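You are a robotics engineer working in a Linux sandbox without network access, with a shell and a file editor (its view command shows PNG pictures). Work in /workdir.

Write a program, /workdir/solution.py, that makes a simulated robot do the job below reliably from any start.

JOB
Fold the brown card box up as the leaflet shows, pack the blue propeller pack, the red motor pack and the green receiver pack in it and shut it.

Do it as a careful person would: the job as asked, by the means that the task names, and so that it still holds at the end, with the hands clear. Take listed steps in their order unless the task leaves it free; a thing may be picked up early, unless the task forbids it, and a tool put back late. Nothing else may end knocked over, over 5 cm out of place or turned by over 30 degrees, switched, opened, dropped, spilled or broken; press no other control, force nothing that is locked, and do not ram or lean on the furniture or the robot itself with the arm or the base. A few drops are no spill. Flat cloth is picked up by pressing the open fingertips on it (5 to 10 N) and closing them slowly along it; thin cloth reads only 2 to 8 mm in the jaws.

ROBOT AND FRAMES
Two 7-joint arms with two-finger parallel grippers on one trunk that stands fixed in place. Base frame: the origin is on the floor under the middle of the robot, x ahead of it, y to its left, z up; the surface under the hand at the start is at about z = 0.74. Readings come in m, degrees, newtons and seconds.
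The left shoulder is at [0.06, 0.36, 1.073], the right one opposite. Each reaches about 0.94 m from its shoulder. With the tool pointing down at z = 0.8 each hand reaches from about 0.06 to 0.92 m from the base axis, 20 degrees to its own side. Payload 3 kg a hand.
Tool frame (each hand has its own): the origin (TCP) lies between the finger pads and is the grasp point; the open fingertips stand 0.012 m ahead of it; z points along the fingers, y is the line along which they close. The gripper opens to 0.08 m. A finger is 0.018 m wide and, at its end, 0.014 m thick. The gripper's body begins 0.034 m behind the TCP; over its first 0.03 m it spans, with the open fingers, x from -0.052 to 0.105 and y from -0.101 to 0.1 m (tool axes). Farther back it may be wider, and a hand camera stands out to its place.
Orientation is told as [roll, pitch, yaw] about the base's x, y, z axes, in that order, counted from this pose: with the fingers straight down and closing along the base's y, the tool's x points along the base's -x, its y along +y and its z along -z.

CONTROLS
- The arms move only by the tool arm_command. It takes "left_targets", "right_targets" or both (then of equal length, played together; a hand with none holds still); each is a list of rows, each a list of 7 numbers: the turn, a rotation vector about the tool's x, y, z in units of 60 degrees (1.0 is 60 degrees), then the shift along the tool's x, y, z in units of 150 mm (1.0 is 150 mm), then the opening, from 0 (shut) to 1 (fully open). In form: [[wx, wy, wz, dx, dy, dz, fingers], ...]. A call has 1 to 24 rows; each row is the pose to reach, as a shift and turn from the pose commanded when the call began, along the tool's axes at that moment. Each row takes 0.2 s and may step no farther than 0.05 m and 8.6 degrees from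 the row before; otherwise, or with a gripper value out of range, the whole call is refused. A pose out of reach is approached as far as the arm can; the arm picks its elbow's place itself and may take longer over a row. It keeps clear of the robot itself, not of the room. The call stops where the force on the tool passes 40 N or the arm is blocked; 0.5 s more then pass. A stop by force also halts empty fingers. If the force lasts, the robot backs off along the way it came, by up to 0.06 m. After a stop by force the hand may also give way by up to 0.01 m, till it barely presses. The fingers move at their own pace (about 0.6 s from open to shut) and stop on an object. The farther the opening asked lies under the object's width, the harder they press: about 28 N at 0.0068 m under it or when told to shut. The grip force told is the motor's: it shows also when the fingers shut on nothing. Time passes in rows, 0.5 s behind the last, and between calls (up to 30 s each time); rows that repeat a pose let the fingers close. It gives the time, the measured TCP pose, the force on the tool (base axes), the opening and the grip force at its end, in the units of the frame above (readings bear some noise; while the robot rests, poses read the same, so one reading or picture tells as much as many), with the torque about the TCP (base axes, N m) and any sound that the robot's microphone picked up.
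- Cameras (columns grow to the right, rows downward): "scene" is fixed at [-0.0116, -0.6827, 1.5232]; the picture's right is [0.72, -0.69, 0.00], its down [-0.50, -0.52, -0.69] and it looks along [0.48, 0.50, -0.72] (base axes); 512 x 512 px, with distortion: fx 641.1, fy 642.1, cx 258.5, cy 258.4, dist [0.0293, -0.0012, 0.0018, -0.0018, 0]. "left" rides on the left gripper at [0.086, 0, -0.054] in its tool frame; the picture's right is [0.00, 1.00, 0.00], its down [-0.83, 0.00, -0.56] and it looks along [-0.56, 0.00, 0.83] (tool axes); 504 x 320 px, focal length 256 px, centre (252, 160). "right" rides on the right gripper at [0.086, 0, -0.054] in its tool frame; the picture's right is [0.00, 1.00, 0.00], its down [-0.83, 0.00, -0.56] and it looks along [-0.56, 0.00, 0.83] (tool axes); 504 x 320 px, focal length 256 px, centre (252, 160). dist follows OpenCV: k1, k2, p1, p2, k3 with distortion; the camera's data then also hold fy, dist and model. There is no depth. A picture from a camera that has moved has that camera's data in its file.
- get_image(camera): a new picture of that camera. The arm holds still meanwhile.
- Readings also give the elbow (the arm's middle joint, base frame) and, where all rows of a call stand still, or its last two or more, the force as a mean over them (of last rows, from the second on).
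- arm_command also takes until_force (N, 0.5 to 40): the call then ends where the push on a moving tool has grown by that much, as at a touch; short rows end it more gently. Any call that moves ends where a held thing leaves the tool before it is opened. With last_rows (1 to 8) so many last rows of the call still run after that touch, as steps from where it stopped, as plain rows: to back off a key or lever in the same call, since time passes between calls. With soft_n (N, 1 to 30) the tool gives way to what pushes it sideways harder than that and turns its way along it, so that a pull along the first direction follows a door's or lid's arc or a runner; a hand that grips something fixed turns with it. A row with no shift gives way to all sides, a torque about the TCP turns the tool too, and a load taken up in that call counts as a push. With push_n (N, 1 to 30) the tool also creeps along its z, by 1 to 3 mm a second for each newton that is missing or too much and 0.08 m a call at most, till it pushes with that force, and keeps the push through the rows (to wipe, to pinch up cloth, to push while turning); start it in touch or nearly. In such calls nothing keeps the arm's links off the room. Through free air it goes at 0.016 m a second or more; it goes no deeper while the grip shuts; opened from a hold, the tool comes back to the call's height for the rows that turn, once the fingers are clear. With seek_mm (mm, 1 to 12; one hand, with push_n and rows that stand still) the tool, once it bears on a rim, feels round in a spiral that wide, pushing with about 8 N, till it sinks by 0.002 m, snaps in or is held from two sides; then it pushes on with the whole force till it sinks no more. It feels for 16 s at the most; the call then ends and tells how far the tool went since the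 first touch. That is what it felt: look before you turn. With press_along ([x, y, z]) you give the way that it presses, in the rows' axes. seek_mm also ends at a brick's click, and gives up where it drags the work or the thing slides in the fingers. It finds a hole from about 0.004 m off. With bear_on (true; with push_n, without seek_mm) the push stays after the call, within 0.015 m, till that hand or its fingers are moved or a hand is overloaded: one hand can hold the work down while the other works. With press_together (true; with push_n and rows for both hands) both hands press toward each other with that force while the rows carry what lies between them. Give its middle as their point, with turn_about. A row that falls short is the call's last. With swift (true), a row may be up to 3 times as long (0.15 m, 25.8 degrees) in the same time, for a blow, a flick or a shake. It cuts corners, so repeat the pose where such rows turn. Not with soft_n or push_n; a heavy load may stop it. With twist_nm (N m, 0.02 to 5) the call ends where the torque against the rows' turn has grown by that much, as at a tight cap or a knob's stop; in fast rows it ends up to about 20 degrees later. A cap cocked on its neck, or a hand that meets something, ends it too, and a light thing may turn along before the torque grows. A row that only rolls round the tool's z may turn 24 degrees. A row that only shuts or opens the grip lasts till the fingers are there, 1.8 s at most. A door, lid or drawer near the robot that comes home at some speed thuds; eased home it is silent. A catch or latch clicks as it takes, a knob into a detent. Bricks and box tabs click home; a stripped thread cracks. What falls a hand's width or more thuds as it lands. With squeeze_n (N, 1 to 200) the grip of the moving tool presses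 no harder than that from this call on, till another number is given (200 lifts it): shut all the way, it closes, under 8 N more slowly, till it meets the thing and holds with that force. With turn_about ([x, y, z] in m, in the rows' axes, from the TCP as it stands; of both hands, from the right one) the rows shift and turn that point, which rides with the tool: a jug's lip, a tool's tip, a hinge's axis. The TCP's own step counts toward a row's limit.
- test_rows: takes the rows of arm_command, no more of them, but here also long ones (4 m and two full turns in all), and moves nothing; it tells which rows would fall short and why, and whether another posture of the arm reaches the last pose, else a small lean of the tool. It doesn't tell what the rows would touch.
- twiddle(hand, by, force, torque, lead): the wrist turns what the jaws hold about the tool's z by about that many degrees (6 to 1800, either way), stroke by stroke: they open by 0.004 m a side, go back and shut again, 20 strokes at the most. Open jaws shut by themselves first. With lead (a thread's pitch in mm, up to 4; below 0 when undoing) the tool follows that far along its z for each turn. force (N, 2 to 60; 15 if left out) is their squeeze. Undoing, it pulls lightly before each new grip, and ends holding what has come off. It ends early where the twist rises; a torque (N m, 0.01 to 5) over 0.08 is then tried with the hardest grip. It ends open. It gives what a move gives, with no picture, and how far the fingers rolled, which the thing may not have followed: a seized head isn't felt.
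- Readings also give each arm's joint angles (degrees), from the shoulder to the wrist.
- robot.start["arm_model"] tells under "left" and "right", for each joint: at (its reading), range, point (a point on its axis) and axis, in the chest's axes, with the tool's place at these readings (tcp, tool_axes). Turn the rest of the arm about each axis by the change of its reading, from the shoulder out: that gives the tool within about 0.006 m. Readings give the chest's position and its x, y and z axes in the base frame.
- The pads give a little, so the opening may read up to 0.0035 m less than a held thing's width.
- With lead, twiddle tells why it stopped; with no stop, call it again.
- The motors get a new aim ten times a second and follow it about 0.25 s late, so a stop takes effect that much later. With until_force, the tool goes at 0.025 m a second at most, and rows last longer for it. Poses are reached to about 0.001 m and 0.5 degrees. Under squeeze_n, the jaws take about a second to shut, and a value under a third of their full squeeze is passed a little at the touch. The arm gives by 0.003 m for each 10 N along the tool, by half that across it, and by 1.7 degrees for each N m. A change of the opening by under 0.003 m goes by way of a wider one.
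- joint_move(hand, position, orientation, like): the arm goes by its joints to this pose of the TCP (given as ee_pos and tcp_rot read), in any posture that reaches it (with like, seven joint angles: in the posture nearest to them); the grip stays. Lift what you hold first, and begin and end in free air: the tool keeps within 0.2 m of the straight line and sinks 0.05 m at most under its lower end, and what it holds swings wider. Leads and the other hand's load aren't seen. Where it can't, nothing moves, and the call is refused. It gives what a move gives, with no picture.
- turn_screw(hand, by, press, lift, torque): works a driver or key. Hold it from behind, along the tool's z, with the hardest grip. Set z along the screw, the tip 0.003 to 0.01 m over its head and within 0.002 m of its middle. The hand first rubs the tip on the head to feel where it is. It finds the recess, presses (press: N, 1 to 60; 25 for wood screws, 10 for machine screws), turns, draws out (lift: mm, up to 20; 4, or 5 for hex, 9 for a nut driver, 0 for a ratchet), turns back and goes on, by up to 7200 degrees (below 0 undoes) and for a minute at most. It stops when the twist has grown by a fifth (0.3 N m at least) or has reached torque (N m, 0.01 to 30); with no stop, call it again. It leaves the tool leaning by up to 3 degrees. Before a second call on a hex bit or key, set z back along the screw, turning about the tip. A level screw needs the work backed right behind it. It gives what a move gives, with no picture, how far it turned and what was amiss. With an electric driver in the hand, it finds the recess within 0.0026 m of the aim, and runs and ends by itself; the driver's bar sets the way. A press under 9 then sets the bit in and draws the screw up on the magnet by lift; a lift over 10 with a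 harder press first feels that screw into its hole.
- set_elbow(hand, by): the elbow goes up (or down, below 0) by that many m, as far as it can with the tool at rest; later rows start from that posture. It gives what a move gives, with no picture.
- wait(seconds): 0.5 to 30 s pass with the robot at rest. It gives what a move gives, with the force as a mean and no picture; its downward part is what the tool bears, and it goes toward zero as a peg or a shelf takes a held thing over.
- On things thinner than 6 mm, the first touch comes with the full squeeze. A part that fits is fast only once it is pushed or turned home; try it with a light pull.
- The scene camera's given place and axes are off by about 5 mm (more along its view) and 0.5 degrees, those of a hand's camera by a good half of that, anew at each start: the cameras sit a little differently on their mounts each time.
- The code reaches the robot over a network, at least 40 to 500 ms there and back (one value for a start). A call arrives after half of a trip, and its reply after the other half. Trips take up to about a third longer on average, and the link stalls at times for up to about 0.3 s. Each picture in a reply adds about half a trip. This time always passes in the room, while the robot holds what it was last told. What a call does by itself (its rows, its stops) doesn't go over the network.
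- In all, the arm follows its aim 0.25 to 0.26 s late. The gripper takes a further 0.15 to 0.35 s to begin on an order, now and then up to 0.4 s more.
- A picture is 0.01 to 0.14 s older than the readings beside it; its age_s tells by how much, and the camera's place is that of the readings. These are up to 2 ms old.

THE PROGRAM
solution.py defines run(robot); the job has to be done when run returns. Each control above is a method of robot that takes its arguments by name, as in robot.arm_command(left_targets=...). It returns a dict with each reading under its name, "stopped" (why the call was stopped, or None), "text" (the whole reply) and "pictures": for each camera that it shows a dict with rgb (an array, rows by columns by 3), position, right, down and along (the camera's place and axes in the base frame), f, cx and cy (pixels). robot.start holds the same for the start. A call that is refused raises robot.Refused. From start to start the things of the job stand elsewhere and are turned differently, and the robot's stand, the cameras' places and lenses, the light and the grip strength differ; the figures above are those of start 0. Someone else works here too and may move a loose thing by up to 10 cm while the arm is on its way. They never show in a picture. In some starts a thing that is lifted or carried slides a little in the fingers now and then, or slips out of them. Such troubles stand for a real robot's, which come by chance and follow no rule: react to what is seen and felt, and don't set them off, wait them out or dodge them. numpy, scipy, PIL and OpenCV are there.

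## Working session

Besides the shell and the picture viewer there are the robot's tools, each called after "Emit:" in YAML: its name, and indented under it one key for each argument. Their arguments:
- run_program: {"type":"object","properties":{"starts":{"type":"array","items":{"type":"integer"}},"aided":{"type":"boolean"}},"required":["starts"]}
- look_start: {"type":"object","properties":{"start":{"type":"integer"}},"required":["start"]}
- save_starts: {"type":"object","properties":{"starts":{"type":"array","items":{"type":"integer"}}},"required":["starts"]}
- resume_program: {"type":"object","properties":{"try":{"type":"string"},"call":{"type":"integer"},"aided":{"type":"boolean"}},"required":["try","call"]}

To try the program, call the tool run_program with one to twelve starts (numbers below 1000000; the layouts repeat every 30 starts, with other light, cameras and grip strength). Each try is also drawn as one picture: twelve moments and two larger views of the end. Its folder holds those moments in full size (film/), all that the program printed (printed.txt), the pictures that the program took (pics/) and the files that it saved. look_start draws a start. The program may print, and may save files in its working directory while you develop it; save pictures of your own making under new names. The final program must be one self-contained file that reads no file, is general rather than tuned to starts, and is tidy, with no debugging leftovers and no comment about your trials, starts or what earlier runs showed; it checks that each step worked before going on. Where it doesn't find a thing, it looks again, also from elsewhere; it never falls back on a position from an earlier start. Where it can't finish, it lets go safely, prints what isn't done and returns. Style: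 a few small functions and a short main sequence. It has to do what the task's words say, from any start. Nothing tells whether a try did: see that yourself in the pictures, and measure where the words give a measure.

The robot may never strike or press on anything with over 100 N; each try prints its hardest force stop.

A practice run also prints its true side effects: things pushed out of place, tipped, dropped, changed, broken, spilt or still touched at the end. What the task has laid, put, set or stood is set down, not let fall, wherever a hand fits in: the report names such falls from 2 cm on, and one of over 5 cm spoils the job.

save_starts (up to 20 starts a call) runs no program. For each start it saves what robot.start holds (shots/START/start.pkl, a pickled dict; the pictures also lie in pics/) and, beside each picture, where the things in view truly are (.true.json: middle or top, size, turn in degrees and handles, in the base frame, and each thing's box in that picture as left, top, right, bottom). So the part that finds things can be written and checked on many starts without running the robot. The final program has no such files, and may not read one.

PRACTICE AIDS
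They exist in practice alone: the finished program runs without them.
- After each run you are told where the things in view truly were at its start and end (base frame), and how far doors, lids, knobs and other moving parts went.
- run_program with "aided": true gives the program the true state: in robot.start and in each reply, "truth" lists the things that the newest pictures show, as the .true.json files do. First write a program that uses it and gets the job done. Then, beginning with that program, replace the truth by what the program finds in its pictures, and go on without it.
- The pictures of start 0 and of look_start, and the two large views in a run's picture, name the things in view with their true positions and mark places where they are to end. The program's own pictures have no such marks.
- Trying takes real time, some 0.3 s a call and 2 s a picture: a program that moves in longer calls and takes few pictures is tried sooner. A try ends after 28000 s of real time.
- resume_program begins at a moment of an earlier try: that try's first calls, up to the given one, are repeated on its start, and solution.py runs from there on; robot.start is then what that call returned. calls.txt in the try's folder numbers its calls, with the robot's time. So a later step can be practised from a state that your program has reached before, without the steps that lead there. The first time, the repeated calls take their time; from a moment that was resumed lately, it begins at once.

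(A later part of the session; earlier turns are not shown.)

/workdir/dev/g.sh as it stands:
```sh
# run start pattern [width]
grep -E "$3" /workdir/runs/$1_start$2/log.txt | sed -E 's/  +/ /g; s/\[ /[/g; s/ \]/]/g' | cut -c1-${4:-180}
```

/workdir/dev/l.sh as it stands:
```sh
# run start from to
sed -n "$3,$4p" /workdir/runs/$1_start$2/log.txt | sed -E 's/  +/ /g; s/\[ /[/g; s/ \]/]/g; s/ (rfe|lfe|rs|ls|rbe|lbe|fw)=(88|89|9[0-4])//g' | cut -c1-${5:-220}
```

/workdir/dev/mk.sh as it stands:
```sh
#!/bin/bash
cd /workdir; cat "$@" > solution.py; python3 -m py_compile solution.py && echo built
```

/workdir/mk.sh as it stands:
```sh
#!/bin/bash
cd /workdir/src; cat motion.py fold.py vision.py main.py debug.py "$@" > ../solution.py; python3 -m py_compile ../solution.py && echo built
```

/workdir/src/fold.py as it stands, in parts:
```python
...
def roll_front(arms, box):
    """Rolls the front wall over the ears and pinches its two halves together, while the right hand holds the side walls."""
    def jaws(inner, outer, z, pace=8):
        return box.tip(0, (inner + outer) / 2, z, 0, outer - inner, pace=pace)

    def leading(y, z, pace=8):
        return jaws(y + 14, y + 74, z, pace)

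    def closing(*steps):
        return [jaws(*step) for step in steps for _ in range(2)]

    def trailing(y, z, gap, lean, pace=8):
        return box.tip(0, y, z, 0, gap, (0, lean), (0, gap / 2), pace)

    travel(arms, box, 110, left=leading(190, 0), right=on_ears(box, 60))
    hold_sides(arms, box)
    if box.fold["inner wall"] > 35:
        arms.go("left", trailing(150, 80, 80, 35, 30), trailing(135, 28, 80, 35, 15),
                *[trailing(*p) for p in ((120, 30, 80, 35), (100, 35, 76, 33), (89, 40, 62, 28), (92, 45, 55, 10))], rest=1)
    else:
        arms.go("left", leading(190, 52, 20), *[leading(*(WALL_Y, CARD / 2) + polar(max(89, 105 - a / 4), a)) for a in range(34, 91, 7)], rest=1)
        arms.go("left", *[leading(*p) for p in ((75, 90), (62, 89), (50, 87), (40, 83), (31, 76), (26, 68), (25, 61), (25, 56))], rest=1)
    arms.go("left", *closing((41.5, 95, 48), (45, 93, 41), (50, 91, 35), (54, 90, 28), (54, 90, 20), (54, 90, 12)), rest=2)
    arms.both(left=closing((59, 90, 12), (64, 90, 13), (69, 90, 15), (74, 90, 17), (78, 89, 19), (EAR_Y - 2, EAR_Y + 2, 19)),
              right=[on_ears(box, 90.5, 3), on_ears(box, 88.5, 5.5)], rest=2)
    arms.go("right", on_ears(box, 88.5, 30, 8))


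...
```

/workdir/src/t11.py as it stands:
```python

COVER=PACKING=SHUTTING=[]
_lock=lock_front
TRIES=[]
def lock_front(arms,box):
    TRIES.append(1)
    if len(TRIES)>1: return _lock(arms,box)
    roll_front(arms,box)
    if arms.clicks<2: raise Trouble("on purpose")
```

```bash
cd /workdir && for s in 36 49 23; do echo == $s; bash dev/g.sh 110 $s "roll_front|lock_front|press|SEE\[1[3-9]|While" 170 | cut -c1-190 | head -30; done
```

```text
== 36
SEE[135] box True 0.98 [465.4 -29.5 -2.3] err [0.1 -0. 0.2] fbe89/88 G[199 211] R[36 262] B[149 261]
SEE[157] box True 0.96 [467.2 -29.9 -2.2] err [0.6 -0.3 0.1] FW37/40 wt25/17 iw0/4 G[197 211] R[35 262] B[148 261]
[160] roll_front:399 L[-0.1 130.6 90.5] g59.9/0 F[-2 1 0] rF[-2 -1 14] b[0 0 0]0 fs=88 iw=5 wt=22 FW=80 ns=89 
[161] roll_front:400 L[-0.2 68.7 55.3] g60.1/0 F[-3 -1 2] rF[-2 0 14] b[0 0 -1]0 fs=89 iw=13 wt=78 FW=90 ns=89 nbe=93 
[162] roll_front:401 L[0.3 72. 12.] g36.3/1 F[-1 -2 2] rF[-2 0 12] b[0 0 -1]0 fs=90 iw=54 wt=94 FW=88 ns=90 nbe=93 
[163] roll_front:402 L[-0. 82.8 18.6] g14.2/0 F[0 0 -1] R[-0.8 -82.5 49.2] g26.3/0 F[1 0 1] b[0 1 -1]0 fs=89 iw=108 wt=70 FW=90 ns=88 ['stopped in row 11 (left hand): the
[164] roll_front:402 b[0 0 -1]0 fs=88 iw=108 wt=70 FW=90 ns=88 
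[165] roll_front:402 L[0.4 82.4 18.8] g8.8/38 F[0 0 0] R[-0. -83.7 48.2] g26.4/0 F[-1 0 7] b[0 -1 0]0 fs=89 iw=102 wt=78 FW=90 ns=89 
[166] roll_front:404 R[-0.1 -84.2 69.6] g26.7/0 F[-1 -1 1] b[0 -1 0]0 fs=89 iw=102 wt=78 FW=90 ns=89 
While trying to lock the front wall: on purpose
SEE[171] box True 0.95 [467.5 -30.3 -1.9] err [0.1 0.2 0.3] FW91/90 wt85/78 iw95/101 fs90/89 ns89 G[198 211] R[36 263] B[148 261]
[174] roll_front:396 L[0. 66.2 49.8] g55.0/0 F[0 0 1] rF[-1 -1 21] b[-5 0 0]-1 fs=92 iw=101 wt=78 FW=90 ns=89 
[175] roll_front:401 L[-0.4 72.8 13.] g36.1/0 F[0 0 0] rF[-2 -1 21] b[-5 0 0]-1 fs=92 iw=101 wt=78 FW=90 ns=89 
[176] roll_front:402 L[0.5 83.6 19.6] g8.9/38 F[-1 -2 0] R[1.7 -84.3 48.3] g26.8/0 F[1 0 7] b[-4 0 0]-1 fs=92 iw=101 wt=79 FW=90 ns=89 
[177] roll_front:404 R[0.3 -84.6 70.7] g26.9/0 F[0 -1 0] b[-3 0 0]-0 fs=92 iw=101 wt=79 FW=90 ns=89 
[178] press:411 L[0. 83.4 19.5] g9.3/6 F[0 0 0] b[-3 0 0]-0 fs=91 iw=101 wt=79 FW=90 ns=89 
[179] press:411 L[0.1 83.3 15.2] g9.3/7 F[-1 0 8] b[-3 0 0]-0 fs=89 iw=100 wt=81 FW=90 ns=89 ['heard: click, click']
[180] press:411 L[-0.1 83.5 9.] g28.5/0 F[0 0 1] b[-3 -1 0]-0 fs=89 iw=99 wt=80 FW=90 ns=89 
SEE[183] box True 0.96 [463.5 -30.6 -1.9] err [-0.2 0. 0.2] FW91/90 wt85/80 iw95/99 fs90/89 ns90 G[202 211] R[40 263] B[153 261]
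== 49
SEE[15] box True 0.95 [514.2 -143.1 0.8] err [0. -0.5 -0.] R[110 261] B[-1 340] G[139 365]
SEE[140] box True 0.95 [508.8 -144.2 -1.] err [0.1 -0.1 -0.2] FW34/38 wt28/19 iw1/4 R[104 267] B[-7 341] G[133 371]
[143] roll_front:399 L[1.6 132.6 91.] g59.6/0 F[1 1 0] rF[1 0 12] b[0 0 0]-0 fs=90 ns=89 iw=6 wt=24 FW=77 
[144] roll_front:400 L[-1.3 67.4 54.9] g59.9/0 F[1 0 2] rF[0 0 11] b[0 0 0]-0 fs=90 ns=89 iw=14 wt=77 FW=90 
[145] roll_front:401 L[0.5 72. 13.8] g36.2/1 F[0 -2 3] rF[1 0 11] b[0 0 0]-0 fs=90 ns=90 iw=51 wt=97 FW=88 
[146] roll_front:402 L[1.2 83.6 19.1] g9.3/27 F[0 0 -2] R[-0.6 -84.5 48.1] g27.3/0 F[1 0 2] b[0 1 4]-0 t2 bw=2 fbe=94 fs=88 nbe=95 ns=88 iw=109 wt=72 FW=90 
[147] roll_front:404 R[-0.2 -83.4 71.5] g27.4/0 F[1 -1 0] b[1 0 6]-0 t1 fs=88 ns=88 iw=108 wt=73 FW=90 
While trying to lock the front wall: on purpose
SEE[152] box True 0.95 [509.5 -140.9 -1.3] err [-0.3 0.4 0.2] FW91/90 wt85/70 iw95/108 fs88/88 ns89 R[102 264] B[-9 338] G[131 368]
[155] roll_front:396 L[-0.7 63.7 51.7] g54.5/0 F[0 0 0] rF[-1 0 17] b[-1 -1 0]0 fs=92 ns=88 iw=91 wt=70 FW=89 
[156] roll_front:401 L[-0.4 71.9 11.8] g35.8/1 F[0 -1 0] rF[-1 0 16] b[-1 -1 0]0 fs=92 ns=88 iw=81 wt=70 FW=88 
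[157] roll_front:402 L[0.4 84.5 18.6] g9.1/24 F[0 1 -2] R[0.7 -87.1 47.4] g27.6/0 F[0 -1 4] b[-1 2 4]-1 t2 bw=2 fs=91 ns=88 iw=106 wt=74 FW=90 
[158] roll_front:404 R[0.8 -86.3 70.7] g27.7/0 F[0 0 0] b[0 1 6]-1 t1 fs=91 ns=89 iw=105 wt=76 FW=90 
[159] press:411 L[0.6 84.3 17.9] g9.5/4 F[0 0 -1] b[0 1 4]-1 t1 fs=91 ns=89 iw=105 wt=76 FW=90 
[160] press:411 L[0.8 83. 10.7] g9.5/5 F[-1 1 5] b[1 0 0]-1 fs=88 ns=89 iw=103 wt=77 FW=90 
[161] press:411 L[2.4 82.3 8.5] g9.6/4 F[-3 3 16] b[2 -1 0]0 fs=89 ns=89 iw=99 wt=81 FW=90 ['heard: click, click']
[162] press:411 L[0.2 83.2 8.8] g27.3/0 F[1 0 2] b[1 -1 0]0 fs=89 ns=89 iw=97 wt=82 FW=90 
SEE[165] box True 0.97 [509.7 -141.6 -1.2] err [-0.2 0. 0.1] FW91/90 wt85/82 iw95/97 fs89/89 ns89 R[103 265] B[-9 339] G[131 368]
== 23
SEE[15] box True 0.98 [374.5 -82.1 3.3] err [-0.5 0.5 -0.] G[116 280] R[46 259] B[-36 308]
SEE[137] box True 0.95 [364.9 -83.9 -1.6] err [-0.4 0.7 0.1] FW32/38 wt30/18 iw1/3 G[100 291] R[33 264] B[-53 306]
[140] roll_front:399 L[-0.4 130.9 91.1] g59.6/0 F[1 1 0] rF[-1 -1 15] b[0 -1 0]-0 fs=92 ns=90 FW=79 wt=22 nbe=93 iw=4 
[141] roll_front:400 L[-1. 69.3 56.5] g59.4/0 F[0 1 3] rF[-1 -1 14] b[0 -1 0]-0 fs=92 ns=91 FW=90 wt=70 nbe=94 iw=20 
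[142] roll_front:401 L[-1. 72.9 12.7] g35.8/1 F[-1 -2 2] rF[0 0 15] b[0 -1 0]-0 fs=92 ns=91 FW=89 wt=97 nbe=94 iw=53 
[143] roll_front:402 L[-0.7 84.4 18.6] g10.9/8 F[1 2 0] R[1. -84.5 48.2] g27.1/0 F[-1 0 3] b[2 2 2]1 t1 fs=88 ns=88 FW=90 bw=2 wt=70 fbe=87 iw=107 ['stopped in row 11 (ri
[144] roll_front:402 b[2 2 0]1 fs=88 ns=88 FW=90 wt=70 fbe=86 iw=107 
[145] roll_front:402 L[-0.1 83.4 18.9] g9.0/36 F[0 1 0] R[0.7 -84.7 47.7] g27.1/0 F[0 0 6] b[2 0 0]-0 fs=89 ns=89 FW=90 wt=76 iw=104 
[146] roll_front:404 R[0.8 -83.8 69.7] g27.2/0 F[-1 1 0] b[2 0 0]-0 fs=89 ns=89 FW=90 wt=76 iw=104 
While trying to lock the front wall: on purpose
SEE[151] box True 0.95 [366.7 -83.1 -1.5] err [-0.4 0.6 0.] FW88/90 wt84/76 iw95/103 fs90/88 ns90 G[99 290] R[32 263] B[-54 305]
[154] roll_front:396 L[0.3 64.7 49.4] g55.0/0 F[0 0 0] rF[2 1 26] b[-4 0 0]-0 fs=92 ns=88 FW=90 wt=77 iw=102 
[155] roll_front:401 L[-0.4 72.1 11.6] g35.9/0 F[0 0 0] rF[2 0 26] b[-4 0 0]-0 fs=92 ns=88 FW=90 wt=78 iw=102 
[156] roll_front:402 L[0.8 83.7 17.6] g9.4/17 F[0 -1 0] R[1. -84.2 48.6] g27.0/0 F[0 0 7] b[-4 0 0]-0 fs=92 ns=89 FW=90 wt=78 iw=102 
[157] roll_front:404 R[0.8 -83.9 70.6] g27.0/0 F[0 1 0] b[-3 1 0]-0 fs=92 ns=89 FW=90 wt=78 iw=102 
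[158] press:411 L[1. 83.7 17.] g9.4/18 F[0 0 1] b[-3 0 0]-0 fs=89 ns=89 FW=90 wt=78 iw=102 
[159] press:411 L[1.1 83.4 16.5] g9.5/18 F[-4 5 23] b[-3 0 0]-0 fs=89 ns=89 FW=90 wt=80 iw=100 ['heard: click, click']
[160] press:411 L[0.9 83.4 16.4] g28.3/0 F[0 0 0] b[-3 0 0]-0 fs=89 ns=89 FW=90 wt=80 iw=99 
SEE[163] box True 0.91 [363. -82.6 -1.5] err [-0.6 0.5 0.1] FW88/90 wt84/80 iw95/99 fs90/89 ns91/89 G[103 290] R[36 263] B[-50 305]
```

```bash
cd /workdir && cp -r src old/src_110 && python3 - <<'E'
import re
p='src/fold.py'
s=open(p).read()
s=s.replace('''    if box.fold["inner wall"] > 35:''','''    if box.fold["wall top"] + box.fold["inner wall"] > 65:''')
open(p,'w').write(s)
E
./mk.sh t11.py && cat src/motion.py
```

```text
built
"""Fold a card mailer box, pack three packs in it and shut it.

Lengths are in mm and angles in degrees.  The box's own frame has its origin on the table under the
middle of the base, x across the box (away from the robot), y toward the front wall and z up.
"""
import re
from collections import Counter, namedtuple
from contextlib import suppress
from functools import partial
from itertools import product

import cv2
import numpy as np
from scipy.ndimage import gaussian_filter1d
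from scipy.spatial.transform import Rotation

HANDS = ("left", "right")
DOWN = np.diag([-1.0, 1.0, -1.0])
TABLE, CLEAR = 740.0, 90.0
ARM_GIVE = np.array([0.15, 0.15, 0.3])
Pose = namedtuple("Pose", "place axes gap pace", defaults=[40.0])


class Trouble(Exception):
    """A step did not come out as it should."""


def vec(*values):
    return np.array(values, float)


def turn(axis, angle):
    return Rotation.from_euler(axis, angle, degrees=True).as_matrix()


def polar(radius, angle):
    return radius * vec(np.cos(np.radians(angle)), np.sin(np.radians(angle)))


# ---------------------------------------------------------------- arms

class Arms:
    """Moves the hands through poses given in the base frame."""

    def __init__(self, robot):
        self.robot, self.reading, self.clicks = robot, robot.start, 0
        self.aim = {hand: self.pose(hand) for hand in HANDS}

    def note(self, reading):
        self.reading = reading
        self.clicks += reading["text"].count("click")

    def pose(self, hand):
        r = self.reading
        return Pose(1000 * vec(*r[hand + "_ee_pos"]), turn("xyz", r[hand + "_tcp_rot"]) @ DOWN,
                    float(np.clip(1000 * r[hand + "_gripper_width"], 0, 80)))

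    def force(self, hand):
        return vec(*self.reading.get(hand + "_mean force", self.reading[hand + "_ft_force"]))

    def look(self, camera):
        return self.robot.get_image(camera=camera)["pictures"][camera]

    def between(self, paths):
        """Cuts the hands' ways into rows, so that both hands reach each of their poses together."""
        last, rows = {hand: self.aim[hand] for hand in paths}, {hand: [] for hand in paths}
        for index in range(max(map(len, paths.values()))):
            goals = {hand: path[min(index, len(path) - 1)] for hand, path in paths.items()}
            spins = {h: Rotation.from_matrix(last[h].axes.T @ goal.axes).as_rotvec() for h, goal in goals.items()}
            count = max(max(1, np.linalg.norm(goal.place - last[h].place) / goal.pace, np.degrees(np.linalg.norm(spins[h])) / 8)
                        for h, goal in goals.items())
            for part in np.linspace(0, 1, int(np.ceil(count - 1e-6)) + 1)[1:]:
                for h, goal in goals.items():
                    rows[h].append(Pose(last[h].place + part * (goal.place - last[h].place),
                                        last[h].axes @ Rotation.from_rotvec(part * spins[h]).as_matrix(), goal.gap))
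            last = goals
        return rows

    def row(self, hand, pose):
        start = self.aim[hand]
        spin = np.degrees(Rotation.from_matrix(start.axes.T @ pose.axes).as_rotvec())
        return [*(spin / 60).tolist(), *(start.axes.T @ (pose.place - start.place) / 150).tolist(), pose.gap / 80]

    def play(self, paths, limits):
        """Sends one call of rows and tells why it was stopped, if it was."""
        rows = {hand + "_targets": [self.row(hand, pose) for pose in path] for hand, path in paths.items()}
        self.note(self.robot.arm_command(**rows, **limits))
        self.aim.update({hand: path[-1] for hand, path in paths.items()})
        short = max(np.linalg.norm(self.pose(hand).place - self.aim[hand].place) for hand in paths) > 15
        why = self.reading["stopped"] or ("out of reach" if short and "out of reach" in self.reading["text"] else None)
        if why:
            self.note(self.robot.wait(seconds=0.8))
        for hand in HANDS:
            pose, aim, force = self.pose(hand), self.aim[hand], self.force(hand)
            if why or np.linalg.norm(force) < 1.8 < np.linalg.norm(pose.place - aim.place):
                self.aim[hand] = Pose(pose.place - pose.axes @ (ARM_GIVE * (force @ pose.axes)), pose.axes, aim.gap)
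        return why

    def move(self, rest=0, spare=2, **paths_and_limits):
        """Plays left=[poses] and right=[poses], each at its pace in mm a row, and tells why it was stopped, if it was.

        After a jolt that has passed, both hands take up their poses again and the move goes on.
        """
        limits = {k: v for k, v in paths_and_limits.items() if k not in HANDS}
        paths = self.between({h: p for h, p in paths_and_limits.items() if h in HANDS})
        paths = {h: p + p[-1:] * rest for h, p in paths.items()}
        for first in range(0, max(map(len, paths.values())), 24):
            before = {h: [self.aim[h]._replace(pace=3)] for h in HANDS}
            why = self.play({h: p[first:first + 24] for h, p in paths.items()}, limits)
            if why and spare and re.search(r"held thing left|limit at 4. N", why):
                row = re.search(r"row (\d+)", why)
                reached = first + max(0, int(row[1]) - 2) if row else first
                again = {h: [p[reached]._replace(pace=3), *p[reached + 1:]] for h, p in paths.items()}
                return self.move(spare=spare - 1, **{**before, **again}, **limits)
            if why:
                return why
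        return None

    def both(self, **paths_and_options):
        why = self.move(**paths_and_options)
        if why:
            raise Trouble(f"a move was stopped: {why}")

    def go(self, hand, *poses, **options):
        self.both(**{hand: poses}, **options)

    def shifted(self, hand, shift=(0, 0, 0), gap=None, pace=40):
        aim = self.aim[hand]
        return Pose(aim.place + shift, aim.axes, aim.gap if gap is None else gap, pace)

    def unwind(self, hand):
        """Brings an arm whose elbow has wandered to one side back to its first posture, with the hand where it is."""
        if abs(self.reading[hand + "_joint angles"][2]) > 45:
            with suppress(self.robot.Refused):
                self.note(self.robot.joint_move(hand=hand, position=self.reading[hand + "_ee_pos"], orientation=self.reading[hand + "_tcp_rot"],
                                                like=self.robot.start[hand + "_joint angles"]))
                self.aim[hand] = self.pose(hand)

    def grip(self, hand, gap, squeeze=200):
        """Opens or shuts the fingers, waits till they are there or bear on something, and tells their opening."""
        for _ in range(3):
            self.go(hand, self.shifted(hand, gap=gap), rest=1, squeeze_n=squeeze)
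            if abs(self.pose(hand).gap - gap) < 1.5 or (gap == 0 and self.reading[hand + "_gripper_force"] > 5):
                break
        return self.pose(hand).gap


class Frame:
    """A place and a turn on the table, with the size of what lies there; poses of the fingertips are told in it."""

    def __init__(self, x, y, yaw, size=(0, 0, 0)):
        self.origin, self.yaw, self.axes, self.size = vec(x, y, TABLE), yaw, turn("z", yaw), size

    def point(self, x, y, z=0.0):
        return self.origin + self.axes @ (x, y, z)

    def local(self, points):
        return (points - self.origin) @ self.axes

    def sub(self, x, y, yaw=0, size=(0, 0, 0)):
        return Frame(*self.point(x, y)[:2], self.yaw + yaw, size)

    def toward(self, other, part):
        return Frame(*(self.origin + part * (other.origin - self.origin))[:2], self.yaw + part * (other.yaw - self.yaw))

    def tip(self, x, y, z, yaw=0, gap=0, lean=(0, 0), at=(0, 0), pace=40):
        """The pose that puts the point `at` of the fingertips' plane there; the wrist leans toward +x, +y."""
        axes = self.axes @ turn("y", lean[0]) @ turn("x", -lean[1]) @ turn("z", yaw) @ DOWN
        return Pose(self.point(x, y, z) - axes @ (*at, 12), axes, gap, pace)
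```

Emit:
run_program:
  starts: [35,65,5]
  aided: true

```text
start 35: the program ran to its end; ended at 406 s after 161 calls; force stops 0; side effects: none; picture: runs/111_start35/film.png
truly, at the start (base frame, m): brown card box middle [0.473, -0.14, 0.741], turned 179.0 degrees; blue propeller pack middle [0.391, 0.129, 0.749], turned -26.0 degrees; brown card box inside top [0.473, -0.141, 0.743], turned 179.0 degrees; red motor pack middle [0.551, 0.09, 0.75], turned -56.0 degrees; green receiver pack middle [0.579, 0.172, 0.748], turned -29.0 degrees; box leaflet middle [0.699, -0.17, 0.873], turned -90.0 degrees; brown card box left side middle [0.57, -0.14, 0.741], turned to -0.0 degrees (shut 90.0, open 0.0); brown card box left back ear middle [0.569, -0.252, 0.741], turned to 0.0 degrees (shut 90.0, open 0.0); lens carton middle [0.733, -0.141, 1.247], turned -89.0 degrees; brown card box back wall middle [0.472, -0.252, 0.741], turned to -0.0 degrees (shut 90.0, open 0.0); brown card box left front ear middle [0.571, -0.028, 0.741], turned to -0.0 degrees (shut 90.0, open 0.0); label carton middle [0.733, -0.225, 1.249], turned -94.0 degrees; brown card box front wall middle [0.474, -0.027, 0.741], turned to -0.0 degrees (shut 90.0, open 0.0); brown card box right side middle [0.376, -0.139, 0.741], turned to -0.0 degrees (shut 90.0, open 0.0); brown card box wall top middle [0.474, 0.002, 0.741], turned to -0.0 degrees (shut 90.0, open 0.0); brown card box right back ear middle [0.375, -0.25, 0.741], turned to 0.0 degrees (shut 90.0, open 0.0)
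truly, at the end (base frame, m): brown card box middle [0.416, -0.141, 0.742], turned 178.0 degrees; blue propeller pack middle [0.391, 0.129, 0.749], turned -26.0 degrees; brown card box inside top [0.416, -0.143, 0.743], turned 178.0 degrees; red motor pack middle [0.551, 0.09, 0.75], turned -56.0 degrees; green receiver pack middle [0.579, 0.172, 0.748], turned -29.0 degrees; brown card box wall top middle [0.419, -0.057, 0.793], turned to 81.1 degrees (shut 90.0, open 0.0); brown card box inner wall middle [0.419, -0.061, 0.768], turned to 98.0 degrees (shut 90.0, open 0.0); brown card box front wall middle [0.419, -0.054, 0.767], turned to 89.5 degrees (shut 90.0, open 0.0); brown card box lid middle [0.41, -0.36, 0.741], turned to 0.1 degrees (shut 90.0, open 0.0); brown card box left back ear middle [0.457, -0.225, 0.768], turned to 91.4 degrees (shut 90.0, open 0.0); brown card box left side middle [0.488, -0.143, 0.767], turned to 88.7 degrees (shut 90.0, open 0.0); brown card box left lid wing middle [0.497, -0.366, 0.742], turned to 0.3 degrees (shut 90.0, open 0.0); brown card box back wall middle [0.413, -0.253, 0.742], turned to -0.1 degrees (shut 90.0, open 0.0); brown card box right back ear middle [0.37, -0.223, 0.768], turned to 90.1 degrees (shut 90.0, open 0.0); brown card box right side middle [0.344, -0.139, 0.767], turned to 88.7 degrees (shut 90.0, open 0.0); brown card box right lid wing middle [0.323, -0.361, 0.742], turned to 0.3 degrees (shut 90.0, open 0.0)
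truly, parts that move: brown card box left side turns from 90 (shut) to 0 (open) degrees: -0 at the start, -0 to 128.2 on the way, 88.7 at the end; brown card box left back ear turns from 90 (shut) to 0 (open) degrees: 0 at the start, 0 to 167.2 on the way, 91.4 at the end; brown card box back wall turns from 90 (shut) to 0 (open) degrees: -0 at the start, -0.6 to 1.3 on the way, -0.1 at the end; brown card box left front ear turns from 90 (shut) to 0 (open) degrees: -0 at the start, -0 to 167.3 on the way, 89.6 at the end; brown card box front wall turns from 90 (shut) to 0 (open) degrees: -0 at the start, -0.3 to 90.2 on the way, 89.5 at the end; brown card box right side turns from 90 (shut) to 0 (open) degrees: -0 at the start, -0.1 to 124.9 on the way, 88.7 at the end; brown card box wall top turns from 90 (shut) to 0 (open) degrees: -0 at the start, -0.2 to 98 on the way, 81.1 at the end; brown card box right back ear turns from 90 (shut) to 0 (open) degrees: 0 at the start, 0 to 167.2 on the way, 90.1 at the end

start 65: the program ran to its end; ended at 418 s after 176 calls; force stops 0; side effects: none; picture: runs/111_start65/film.png
truly, at the start (base frame, m): brown card box middle [0.473, -0.14, 0.741], turned 179.0 degrees; blue propeller pack middle [0.391, 0.129, 0.749], turned -26.0 degrees; brown card box inside top [0.473, -0.141, 0.743], turned 179.0 degrees; red motor pack middle [0.551, 0.09, 0.75], turned -56.0 degrees; green receiver pack middle [0.579, 0.172, 0.748], turned -29.0 degrees; box leaflet middle [0.699, -0.17, 0.873], turned -90.0 degrees; brown card box left back ear middle [0.569, -0.252, 0.741], turned to 0.0 degrees (shut 90.0, open 0.0); brown card box left side middle [0.57, -0.14, 0.741], turned to -0.0 degrees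 (shut 90.0, open 0.0); brown card box back wall middle [0.472, -0.252, 0.741], turned to -0.0 degrees (shut 90.0, open 0.0); brown card box left lid wing middle [0.558, -0.363, 0.741], turned to 0.0 degrees (shut 90.0, open 0.0); brown card box lid middle [0.471, -0.359, 0.741], turned to 0.0 degrees (shut 90.0, open 0.0); brown card box left front ear middle [0.571, -0.028, 0.741], turned to -0.0 degrees (shut 90.0, open 0.0); brown card box right back ear middle [0.375, -0.25, 0.741], turned to 0.0 degrees (shut 90.0, open 0.0); skid carton middle [0.733, -0.053, 1.255], turned -92.0 degrees; brown card box front wall middle [0.474, -0.027, 0.741], turned to -0.0 degrees (shut 90.0, open 0.0); brown card box right side middle [0.376, -0.139, 0.741], turned to -0.0 degrees (shut 90.0, open 0.0)
truly, at the end (base frame, m): brown card box middle [0.418, -0.138, 0.741], turned 178.0 degrees; blue propeller pack middle [0.391, 0.129, 0.749], turned -26.0 degrees; brown card box inside top [0.418, -0.14, 0.743], turned 178.0 degrees; red motor pack middle [0.551, 0.09, 0.75], turned -56.0 degrees; green receiver pack middle [0.579, 0.172, 0.748], turned -29.0 degrees; brown card box wall top middle [0.42, -0.055, 0.793], turned to 80.9 degrees (shut 90.0, open 0.0); brown card box inner wall middle [0.42, -0.059, 0.768], turned to 98.1 degrees (shut 90.0, open 0.0); brown card box front wall middle [0.42, -0.051, 0.767], turned to 89.5 degrees (shut 90.0, open 0.0); brown card box lid middle [0.411, -0.357, 0.741], turned to 0.0 degrees (shut 90.0, open 0.0); brown card box left back ear middle [0.459, -0.222, 0.768], turned to 91.3 degrees (shut 90.0, open 0.0); brown card box left side middle [0.49, -0.14, 0.767], turned to 88.7 degrees (shut 90.0, open 0.0); brown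 card box left lid wing middle [0.498, -0.363, 0.742], turned to 0.3 degrees (shut 90.0, open 0.0); brown card box back wall middle [0.414, -0.25, 0.741], turned to -0.0 degrees (shut 90.0, open 0.0); brown card box right back ear middle [0.372, -0.22, 0.768], turned to 90.4 degrees (shut 90.0, open 0.0); brown card box right side middle [0.346, -0.136, 0.767], turned to 88.8 degrees (shut 90.0, open 0.0); brown card box right lid wing middle [0.324, -0.358, 0.742], turned to 0.3 degrees (shut 90.0, open 0.0)
truly, parts that move: brown card box left back ear turns from 90 (shut) to 0 (open) degrees: 0 at the start, 0 to 168.3 on the way, 91.3 at the end; brown card box left side turns from 90 (shut) to 0 (open) degrees: -0 at the start, -0 to 126.1 on the way, 88.7 at the end; brown card box back wall turns from 90 (shut) to 0 (open) degrees: -0 at the start, -0.8 to 1.7 on the way, -0 at the end; brown card box left lid wing turns from 90 (shut) to 0 (open) degrees: 0 at the start, 0 to 0.3 on the way, 0.3 at the end; brown card box lid turns from 90 (shut) to 0 (open) degrees: 0 at the start, -0.4 to 0.8 on the way, 0 at the end; brown card box left front ear turns from 90 (shut) to 0 (open) degrees: -0 at the start, -0 to 168.2 on the way, 89.6 at the end; brown card box right back ear turns from 90 (shut) to 0 (open) degrees: 0 at the start, 0 to 167.3 on the way, 90.4 at the end; brown card box front wall turns from 90 (shut) to 0 (open) degrees: -0 at the start, -0.2 to 89.9 on the way, 89.5 at the end

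start 5: the program ran to its end; ended at 493 s after 191 calls; force stops 1, the hardest at 40 N; side effects: none; picture: runs/111_start5/film.png
truly, at the start (base frame, m): brown card box middle [0.473, -0.14, 0.741], turned 179.0 degrees; blue propeller pack middle [0.391, 0.129, 0.749], turned -26.0 degrees; brown card box inside top [0.473, -0.141, 0.743], turned 179.0 degrees; red motor pack middle [0.551, 0.09, 0.75], turned -56.0 degrees; green receiver pack middle [0.579, 0.172, 0.748], turned -29.0 degrees; box leaflet middle [0.699, -0.17, 0.873], turned -90.0 degrees; brown card box left side middle [0.57, -0.14, 0.741], turned to -0.0 degrees (shut 90.0, open 0.0); brown card box left back ear middle [0.569, -0.252, 0.741], turned to 0.0 degrees (shut 90.0, open 0.0); brown card box back wall middle [0.472, -0.252, 0.741], turned to -0.0 degrees (shut 90.0, open 0.0); brown card box left front ear middle [0.571, -0.028, 0.741], turned to -0.0 degrees (shut 90.0, open 0.0); brown card box left lid wing middle [0.558, -0.363, 0.741], turned to 0.0 degrees (shut 90.0, open 0.0); brown card box front wall middle [0.474, -0.027, 0.741], turned to -0.0 degrees (shut 90.0, open 0.0); brown card box lid middle [0.471, -0.359, 0.741], turned to 0.0 degrees (shut 90.0, open 0.0); brown card box right side middle [0.376, -0.139, 0.741], turned to -0.0 degrees (shut 90.0, open 0.0); brown card box right back ear middle [0.375, -0.25, 0.741], turned to 0.0 degrees (shut 90.0, open 0.0); brown card box wall top middle [0.474, 0.002, 0.741], turned to -0.0 degrees (shut 90.0, open 0.0)
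truly, at the end (base frame, m): brown card box middle [0.419, -0.112, 0.742], turned 179.0 degrees; blue propeller pack middle [0.391, 0.129, 0.749], turned -26.0 degrees; brown card box inside top [0.418, -0.114, 0.743], turned 179.0 degrees; red motor pack middle [0.551, 0.09, 0.75], turned -56.0 degrees; green receiver pack middle [0.579, 0.172, 0.748], turned -29.0 degrees; brown card box wall top middle [0.42, -0.029, 0.793], turned to 80.8 degrees (shut 90.0, open 0.0); brown card box inner wall middle [0.42, -0.032, 0.768], turned to 98.3 degrees (shut 90.0, open 0.0); brown card box front wall middle [0.42, -0.025, 0.767], turned to 89.5 degrees (shut 90.0, open 0.0); brown card box lid middle [0.414, -0.331, 0.741], turned to 0.1 degrees (shut 90.0, open 0.0); brown card box left back ear middle [0.46, -0.196, 0.768], turned to 90.4 degrees (shut 90.0, open 0.0); brown card box left side middle [0.491, -0.113, 0.767], turned to 88.9 degrees (shut 90.0, open 0.0); brown card box left lid wing middle [0.501, -0.336, 0.742], turned to 0.3 degrees (shut 90.0, open 0.0); brown card box back wall middle [0.416, -0.224, 0.742], turned to -0.1 degrees (shut 90.0, open 0.0); brown card box right back ear middle [0.374, -0.194, 0.768], turned to 91.8 degrees (shut 90.0, open 0.0); brown card box right side middle [0.347, -0.111, 0.767], turned to 88.9 degrees (shut 90.0, open 0.0); brown card box right lid wing middle [0.328, -0.333, 0.742], turned to 0.3 degrees (shut 90.0, open 0.0)
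truly, parts that move: brown card box left side turns from 90 (shut) to 0 (open) degrees: -0 at the start, -0 to 124.6 on the way, 88.9 at the end; brown card box left back ear turns from 90 (shut) to 0 (open) degrees: 0 at the start, 0 to 166.7 on the way, 90.4 at the end; brown card box back wall turns from 90 (shut) to 0 (open) degrees: -0 at the start, -1.2 to 1.7 on the way, -0.1 at the end; brown card box left front ear turns from 90 (shut) to 0 (open) degrees: -0 at the start, -0 to 166.2 on the way, 89.6 at the end; brown card box left lid wing turns from 90 (shut) to 0 (open) degrees: 0 at the start, 0 to 0.3 on the way, 0.3 at the end; brown card box front wall turns from 90 (shut) to 0 (open) degrees: -0 at the start, -0.4 to 90.5 on the way, 89.5 at the end; brown card box lid turns from 90 (shut) to 0 (open) degrees: 0 at the start, -0.3 to 1 on the way, 0.1 at the end; brown card box right side turns from 90 (shut) to 0 (open) degrees: -0 at the start, -0.1 to 125.6 on the way, 88.9 at the end
```

```bash
cd /workdir && for s in 35 65 5; do echo == $s; bash dev/g.sh 111 $s "roll_front|lock_front|press|SEE\[1[3-9]|While" 170 | cut -c1-170 | head -30; done
```

```text
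== 35
SEE[15] box True 0.97 [422.7 -141.1 -1.5] err [-0.1 0.2 -0.1] G[147 317] R[122 234] B[-39 269]
SEE[137] box True 0.95 [412.8 -141.8 -1.7] err [-0.4 -0.2 0.1] FW36/41 wt29/17 iw0/1 G[156 318] R[131 236] B[-31 270]
[140] roll_front:399 L[1.2 130.6 90.] g59.6/0 F[-2 2 1] rF[1 1 15] b[0 0 0]-0 fs=92 fbe=93 FW=79 ns=92 wt=24 iw=4 
[141] roll_front:400 L[0. 68.5 56.7] g59.6/0 F[0 1 3] rF[0 0 15] b[0 0 0]-0 fs=92 fbe=93 FW=90 ns=92 wt=70 iw=20 
[142] roll_front:401 L[0.5 71.6 12.5] g35.9/0 F[0 -2 2] rF[0 0 15] b[0 0 0]-0 fs=92 fbe=93 FW=90 ns=92 wt=98 iw=50 
[143] roll_front:402 L[0.3 83.9 17.7] g9.2/40 F[0 2 -2] R[0.5 -83.6 48.] g27.3/0 F[0 -1 5] b[0 1 2]-0 t1 fs=89 bw=1 FW=90 ns=89 wt=77 iw=103 
[144] roll_front:404 R[0.6 -83. 70.5] g27.3/0 F[0 0 -1] b[0 0 4]-0 fs=89 FW=90 ns=89 wt=78 iw=102 
While trying to lock the front wall: on purpose
SEE[149] box True 0.92 [412.7 -139.7 -1.7] err [-0.4 0.6 0.1] FW90/90 wt85/78 iw95/101 fs89/88 ns90 G[156 316] R[131 233] B[-30 268]
[152] roll_front:396 L[0.2 65.6 48.9] g55.1/0 F[1 0 0] rF[-2 0 22] b[5 0 0]1 fs=89 FW=90 ns=92 wt=79 iw=100 
[153] roll_front:401 L[0.3 72.2 12.3] g35.6/0 F[0 0 0] rF[-2 0 22] b[5 0 0]1 fs=89 FW=90 ns=92 wt=79 iw=100 
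[154] roll_front:402 L[1.2 83.8 18.1] g9.1/19 F[0 0 0] R[-1.3 -84.5 47.8] g27.5/0 F[1 0 7] b[3 0 0]1 fs=89 FW=90 ns=92 wt=80 iw=101 
[155] roll_front:404 R[-1.7 -84.6 70.2] g27.6/0 F[1 0 0] b[3 0 0]-0 fs=89 FW=90 ns=91 wt=80 iw=101 
[156] press:411 L[1.1 82.7 18.5] g9.1/20 F[1 1 2] b[3 -1 0]-0 fs=89 FW=90 ns=91 wt=80 iw=101 
[157] press:411 L[1.1 82.5 18.1] g9.1/19 F[-3 5 22] b[3 -1 0]-0 fs=89 FW=90 ns=89 wt=80 iw=100 ['heard: click, click']
[158] press:411 L[0.2 83.5 8.9] g28.4/0 F[0 -1 3] b[3 -1 0]-0 fs=89 FW=90 ns=89 wt=81 iw=98 
SEE[161] box True 0.95 [416. -140.5 -1.6] err [-0.3 0.1 0.1] FW89/90 wt85/81 iw95/98 fs89/89 ns90 G[153 316] R[128 234] B[-33 268]
== 65
SEE[15] box True 0.99 [436.9 -136.2 -3.7] err [1.3 0.4 -0.1] G[124 317] R[101 233] B[-61 262]
SEE[147] box True 0.94 [418.6 -139.4 -1.8] err [1.3 0.3 -0.] FW36/40 wt29/17 iw0/3 G[153 316] R[127 234] B[-34 268]
[150] roll_front:399 L[0. 131.1 90.4] g59.7/0 F[1 0 0] rF[-1 1 13] b[-2 -1 -1]-0 fbe=94 fs=88 nbe=93 FW=79 ns=89 iw=5 wt=22 
[151] roll_front:400 L[0. 67.6 56.6] g60.0/0 F[1 0 1] rF[-2 1 14] b[-1 -1 -1]-0 fbe=95 fs=88 nbe=94 FW=90 ns=89 iw=13 wt=76 
[152] roll_front:401 L[0.2 71.8 12.8] g35.3/1 F[0 -1 2] rF[-2 0 12] b[-1 -1 -1]-0 fbe=95 fs=89 nbe=94 FW=88 ns=89 iw=57 wt=92 
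[153] roll_front:402 L[0.8 84.2 19.1] g9.4/28 F[0 1 -2] R[-0.7 -83.2 48.5] g26.9/0 F[0 0 2] b[-1 1 2]-0 t2 fs=89 bw=2 FW=90 ns=88 iw=108 wt=72 
[154] roll_front:404 R[0.1 -83.9 72.5] g27.0/0 F[0 1 0] b[0 0 4]-0 t1 fs=89 FW=90 ns=88 iw=107 wt=73 
While trying to lock the front wall: on purpose
SEE[159] box True 0.93 [420.2 -136.3 -2.] err [1.4 0.3 -0.] FW90/90 wt85/73 iw95/106 fs89/88 ns90 G[150 314] R[125 231] B[-37 264]
[162] roll_front:396 L[-0.3 64.9 49.3] g55.1/0 F[0 0 -1] rF[1 1 21] b[-3 -1 0]0 fs=92 FW=90 ns=90 iw=104 wt=75 
[163] roll_front:401 L[-1.9 72.4 11.9] g36.1/0 F[0 0 0] rF[1 0 20] b[-3 -1 0]0 fs=92 FW=90 ns=90 iw=104 wt=75 
[164] roll_front:402 L[1.1 82.4 17.6] g9.0/28 F[0 -1 0] R[2.3 -84.4 46.9] g27.2/0 F[1 0 9] b[-2 -1 0]0 fbe=94 fs=92 FW=90 ns=88 iw=104 wt=76 
[165] roll_front:404 R[2. -83.4 69.4] g27.0/0 F[-1 0 1] b[-2 -1 0]0 fs=91 FW=90 ns=88 iw=104 wt=76 
[166] press:411 L[0.5 83.5 19.] g9.3/5 F[0 0 0] b[-2 0 2]0 t1 fs=91 FW=90 ns=88 iw=104 wt=76 
[167] press:411 L[1.4 83.2 13.6] g9.4/5 F[-1 1 5] b[-2 0 0]0 fs=88 FW=90 ns=89 iw=102 wt=78 
[168] press:411 L[1.3 83.1 9.3] g9.4/5 F[1 0 6] b[-2 0 0]0 fs=89 FW=90 ns=89 iw=101 wt=79 
[169] press:411 L[1.5 84.1 12.3] g13.3/0 F[0 0 0] b[-2 0 0]0 fs=89 FW=90 ns=89 iw=100 wt=79 
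[170] press:411 L[-0.8 82.7 12.2] g9.0/35 F[0 0 0] b[-2 -1 0]0 fs=89 FW=90 ns=89 iw=101 wt=80 
[171] press:411 L[-0.8 82.7 12.2] g9.5/9 F[0 0 0] b[-2 -1 0]0 fs=89 FW=90 ns=89 iw=101 wt=80 
[172] press:411 L[-0.4 81.4 8.8] g9.5/9 F[1 0 11] b[-2 -2 0]0 fs=89 FW=90 ns=89 iw=100 wt=81 ['heard: click, click']
[173] press:411 L[-1.3 81.8 9.] g28.5/0 F[2 0 3] b[-2 -2 0]0 fs=89 FW=90 ns=89 iw=98 wt=81 
SEE[176] box True 0.91 [418.9 -137.4 -1.7] err [1.3 0.9 -0.2] FW90/90 wt85/81 iw95/98 fs89/89 ns90 G[153 314] R[127 232] B[-35 266]
== 5
SEE[15] box True 0.98 [428. -139. -2.6] err [0.2 1. -0.1] G[137 318] R[113 234] B[-49 266]
SEE[139] box True 0.99 [414.9 -142.5 -1.7] err [0.2 0.6 -0.1] FW46/41 wt10/18 iw6/4 G[155 319] R[130 237] B[-32 270]
[142] roll_front:399 L[-0.6 130.3 89.3] g60.0/0 F[-2 1 0] rF[-2 1 15] b[0 0 0]-0 fs=92 FW=79 ns=90 nbe=94 wt=22 iw=6 
[143] roll_front:400 L[-0.2 68.2 56.4] g59.7/0 F[-2 0 3] rF[-2 1 15] b[0 0 0]-0 fs=92 FW=90 ns=90 nbe=94 wt=70 iw=20 
[144] roll_front:401 L[-0.9 72.6 11.6] g36.5/1 F[0 -1 2] rF[-1 0 15] b[0 0 0]-0 fs=92 FW=89 ns=90 nbe=94 wt=97 iw=53 
[145] roll_front:402 L[-0.2 83.9 18.] g9.3/23 F[-1 2 0] R[1.1 -83.7 47.] g26.9/0 F[0 -1 6] b[1 1 0]-0 fs=91 FW=90 ns=90 wt=71 iw=109 
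[146] roll_front:404 R[0.2 -83.9 70.9] g27.4/0 F[0 0 -1] b[2 0 2]-0 fs=91 FW=90 ns=88 wt=71 iw=109 
While trying to lock the front wall: on purpose
SEE[151] box True 0.94 [417.1 -111.2 -1.5] err [-0.3 1. 0.1] FW54/50 wt23/47 iw93/56 fs64/66 ns68/66 G[154 287] R[129 205] B[-32 239]
[154] roll_front:396 L[0.2 65.1 48.6] g55.0/1 F[-1 1 -1] rF[-3 -2 14] b[0 -1 2]-0 t1 fs=92 bw=2 FW=81 ns=91 nbe=95 wt=47 iw=56 
[155] roll_front:401 L[0.4 71.4 13.2] g36.8/5 F[2 -2 6] rF[-1 0 13] b[1 0 0]1 fs=91 FW=86 ns=91 nbe=94 wt=27 iw=114 ['stopped in row 15 (left hand): the held thing left t
[156] roll_front:401 rF[-2 0 5] b[1 0 0]1 fs=92 FW=86 ns=91 nbe=94 wt=28 iw=113 
[157] roll_front:401 L[0.4 71.6 12.9] g37.0/5 F[-1 0 3] R[2.4 -83.5 43.9] g23.8/0 F[3 1 18] b[1 0 0]1 fs=92 FW=86 ns=92 nbe=95 wt=30 iw=112 
[158] roll_front:402 L[0.3 83.9 18.4] g8.8/23 F[-1 1 -3] R[0.4 -84.6 46.4] g27.3/0 F[0 0 5] b[1 1 2]1 t2 fs=91 bw=2 FW=90 ns=90 nbe=95 wt=59 iw=121 
[159] roll_front:404 R[0.2 -83.2 69.2] g27.5/0 F[0 1 0] b[0 -1 4]1 fs=91 FW=90 ns=91 wt=60 iw=120 
[160] press:411 L[-0.4 83.3 18.4] g8.8/23 F[0 0 0] b[0 0 4]1 fs=91 FW=90 ns=91 wt=60 iw=119 
[161] press:411 L[-0.2 83.1 13.6] g8.8/22 F[-3 3 10] b[0 0 0]1 fs=91 FW=90 ns=90 wt=60 iw=119 
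[162] press:411 L[0. 82.9 13.6] g8.8/23 F[-7 7 22] b[1 0 0]1 fs=91 FW=90 ns=90 wt=61 iw=119 
[163] press:411 L[0.3 82.8 10.6] g13.2/2 F[0 0 0] b[1 1 0]1 fs=88 FW=90 ns=88 wt=62 iw=112 ['stopped in row 3 (left hand): the force on the tool passed its limit at 40 N 
[164] press:411 b[1 1 0]1 fs=88 FW=90 ns=88 wt=62 iw=112 
[165] press:411 L[0. 83.8 10.7] g13.1/2 F[0 0 0] R[-0.6 -83.8 70.2] g27.5/0 F[0 0 0] b[0 2 0]1 fs=88 FW=90 ns=88 wt=62 iw=112 
[166] press:411 L[-0.1 83.9 11.4] g9.2/24 F[0 0 0] b[0 0 2]1 fs=88 FW=90 ns=88 wt=63 iw=117 
[167] press:411 L[-0.1 83.9 11.4] g9.2/24 F[0 0 -1] b[0 0 2]1 fs=88 FW=90 ns=88 wt=63 iw=117 
[168] press:411 L[0.7 82.5 10.6] g9.2/24 F[-3 3 17] b[1 -1 0]1 fs=88 FW=90 ns=88 wt=63 iw=117 
[169] press:411 L[0.8 82.4 10.6] g9.2/23 F[-4 4 21] b[1 -1 0]1 fs=88 FW=90 ns=88 wt=63 iw=117 
[170] press:411 L[0.2 82.9 11.2] g13.4/2 F[0 0 0] b[1 1 0]1 fs=88 FW=90 ns=88 wt=64 iw=110 
[171] press:411 L[0.7 83.4 10.4] g10.0/4 F[-1 1 9] b[1 0 0]1 fs=88 FW=90 ns=88 wt=65 iw=114 
[172] press:411 L[0.6 82.8 10.3] g9.1/18 F[-1 3 12] b[2 -1 0]1 fs=88 FW=90 ns=88 wt=66 iw=114 
[173] press:411 L[0.7 82.6 10.2] g8.9/34 F[-3 4 15] b[2 -1 0]1 fs=88 FW=90 ns=88 wt=66 iw=114 
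[174] press:411 L[1.2 80.5 9.8] g12.5/17 F[-3 0 18] b[2 -2 0]1 fs=88 FW=90 ns=88 wt=70 iw=105 
```

```bash
cd /workdir && bash dev/l.sh 111 5 174 192 200 | cut -c1-200
```

```text
[189] travel:215 L[17.1 101.5 169.7] g80.1/0 F[-1 1 -1] R[25.4 -189.6 170.5] g79.2/0 F[0 -1 0] b[2 -1 0]1 fs=89 FW=90 wt=81 iw=98 
SEE[191] box True 0.95 [419.3 -111.5 -1.2] err [0.8 0.6 -0.2] FW90/90 wt85/81 iw95/98 fs89/89 ns90 G[154 287] R[128 204] B[-33 239]
The box is folded, packed and shut.
```

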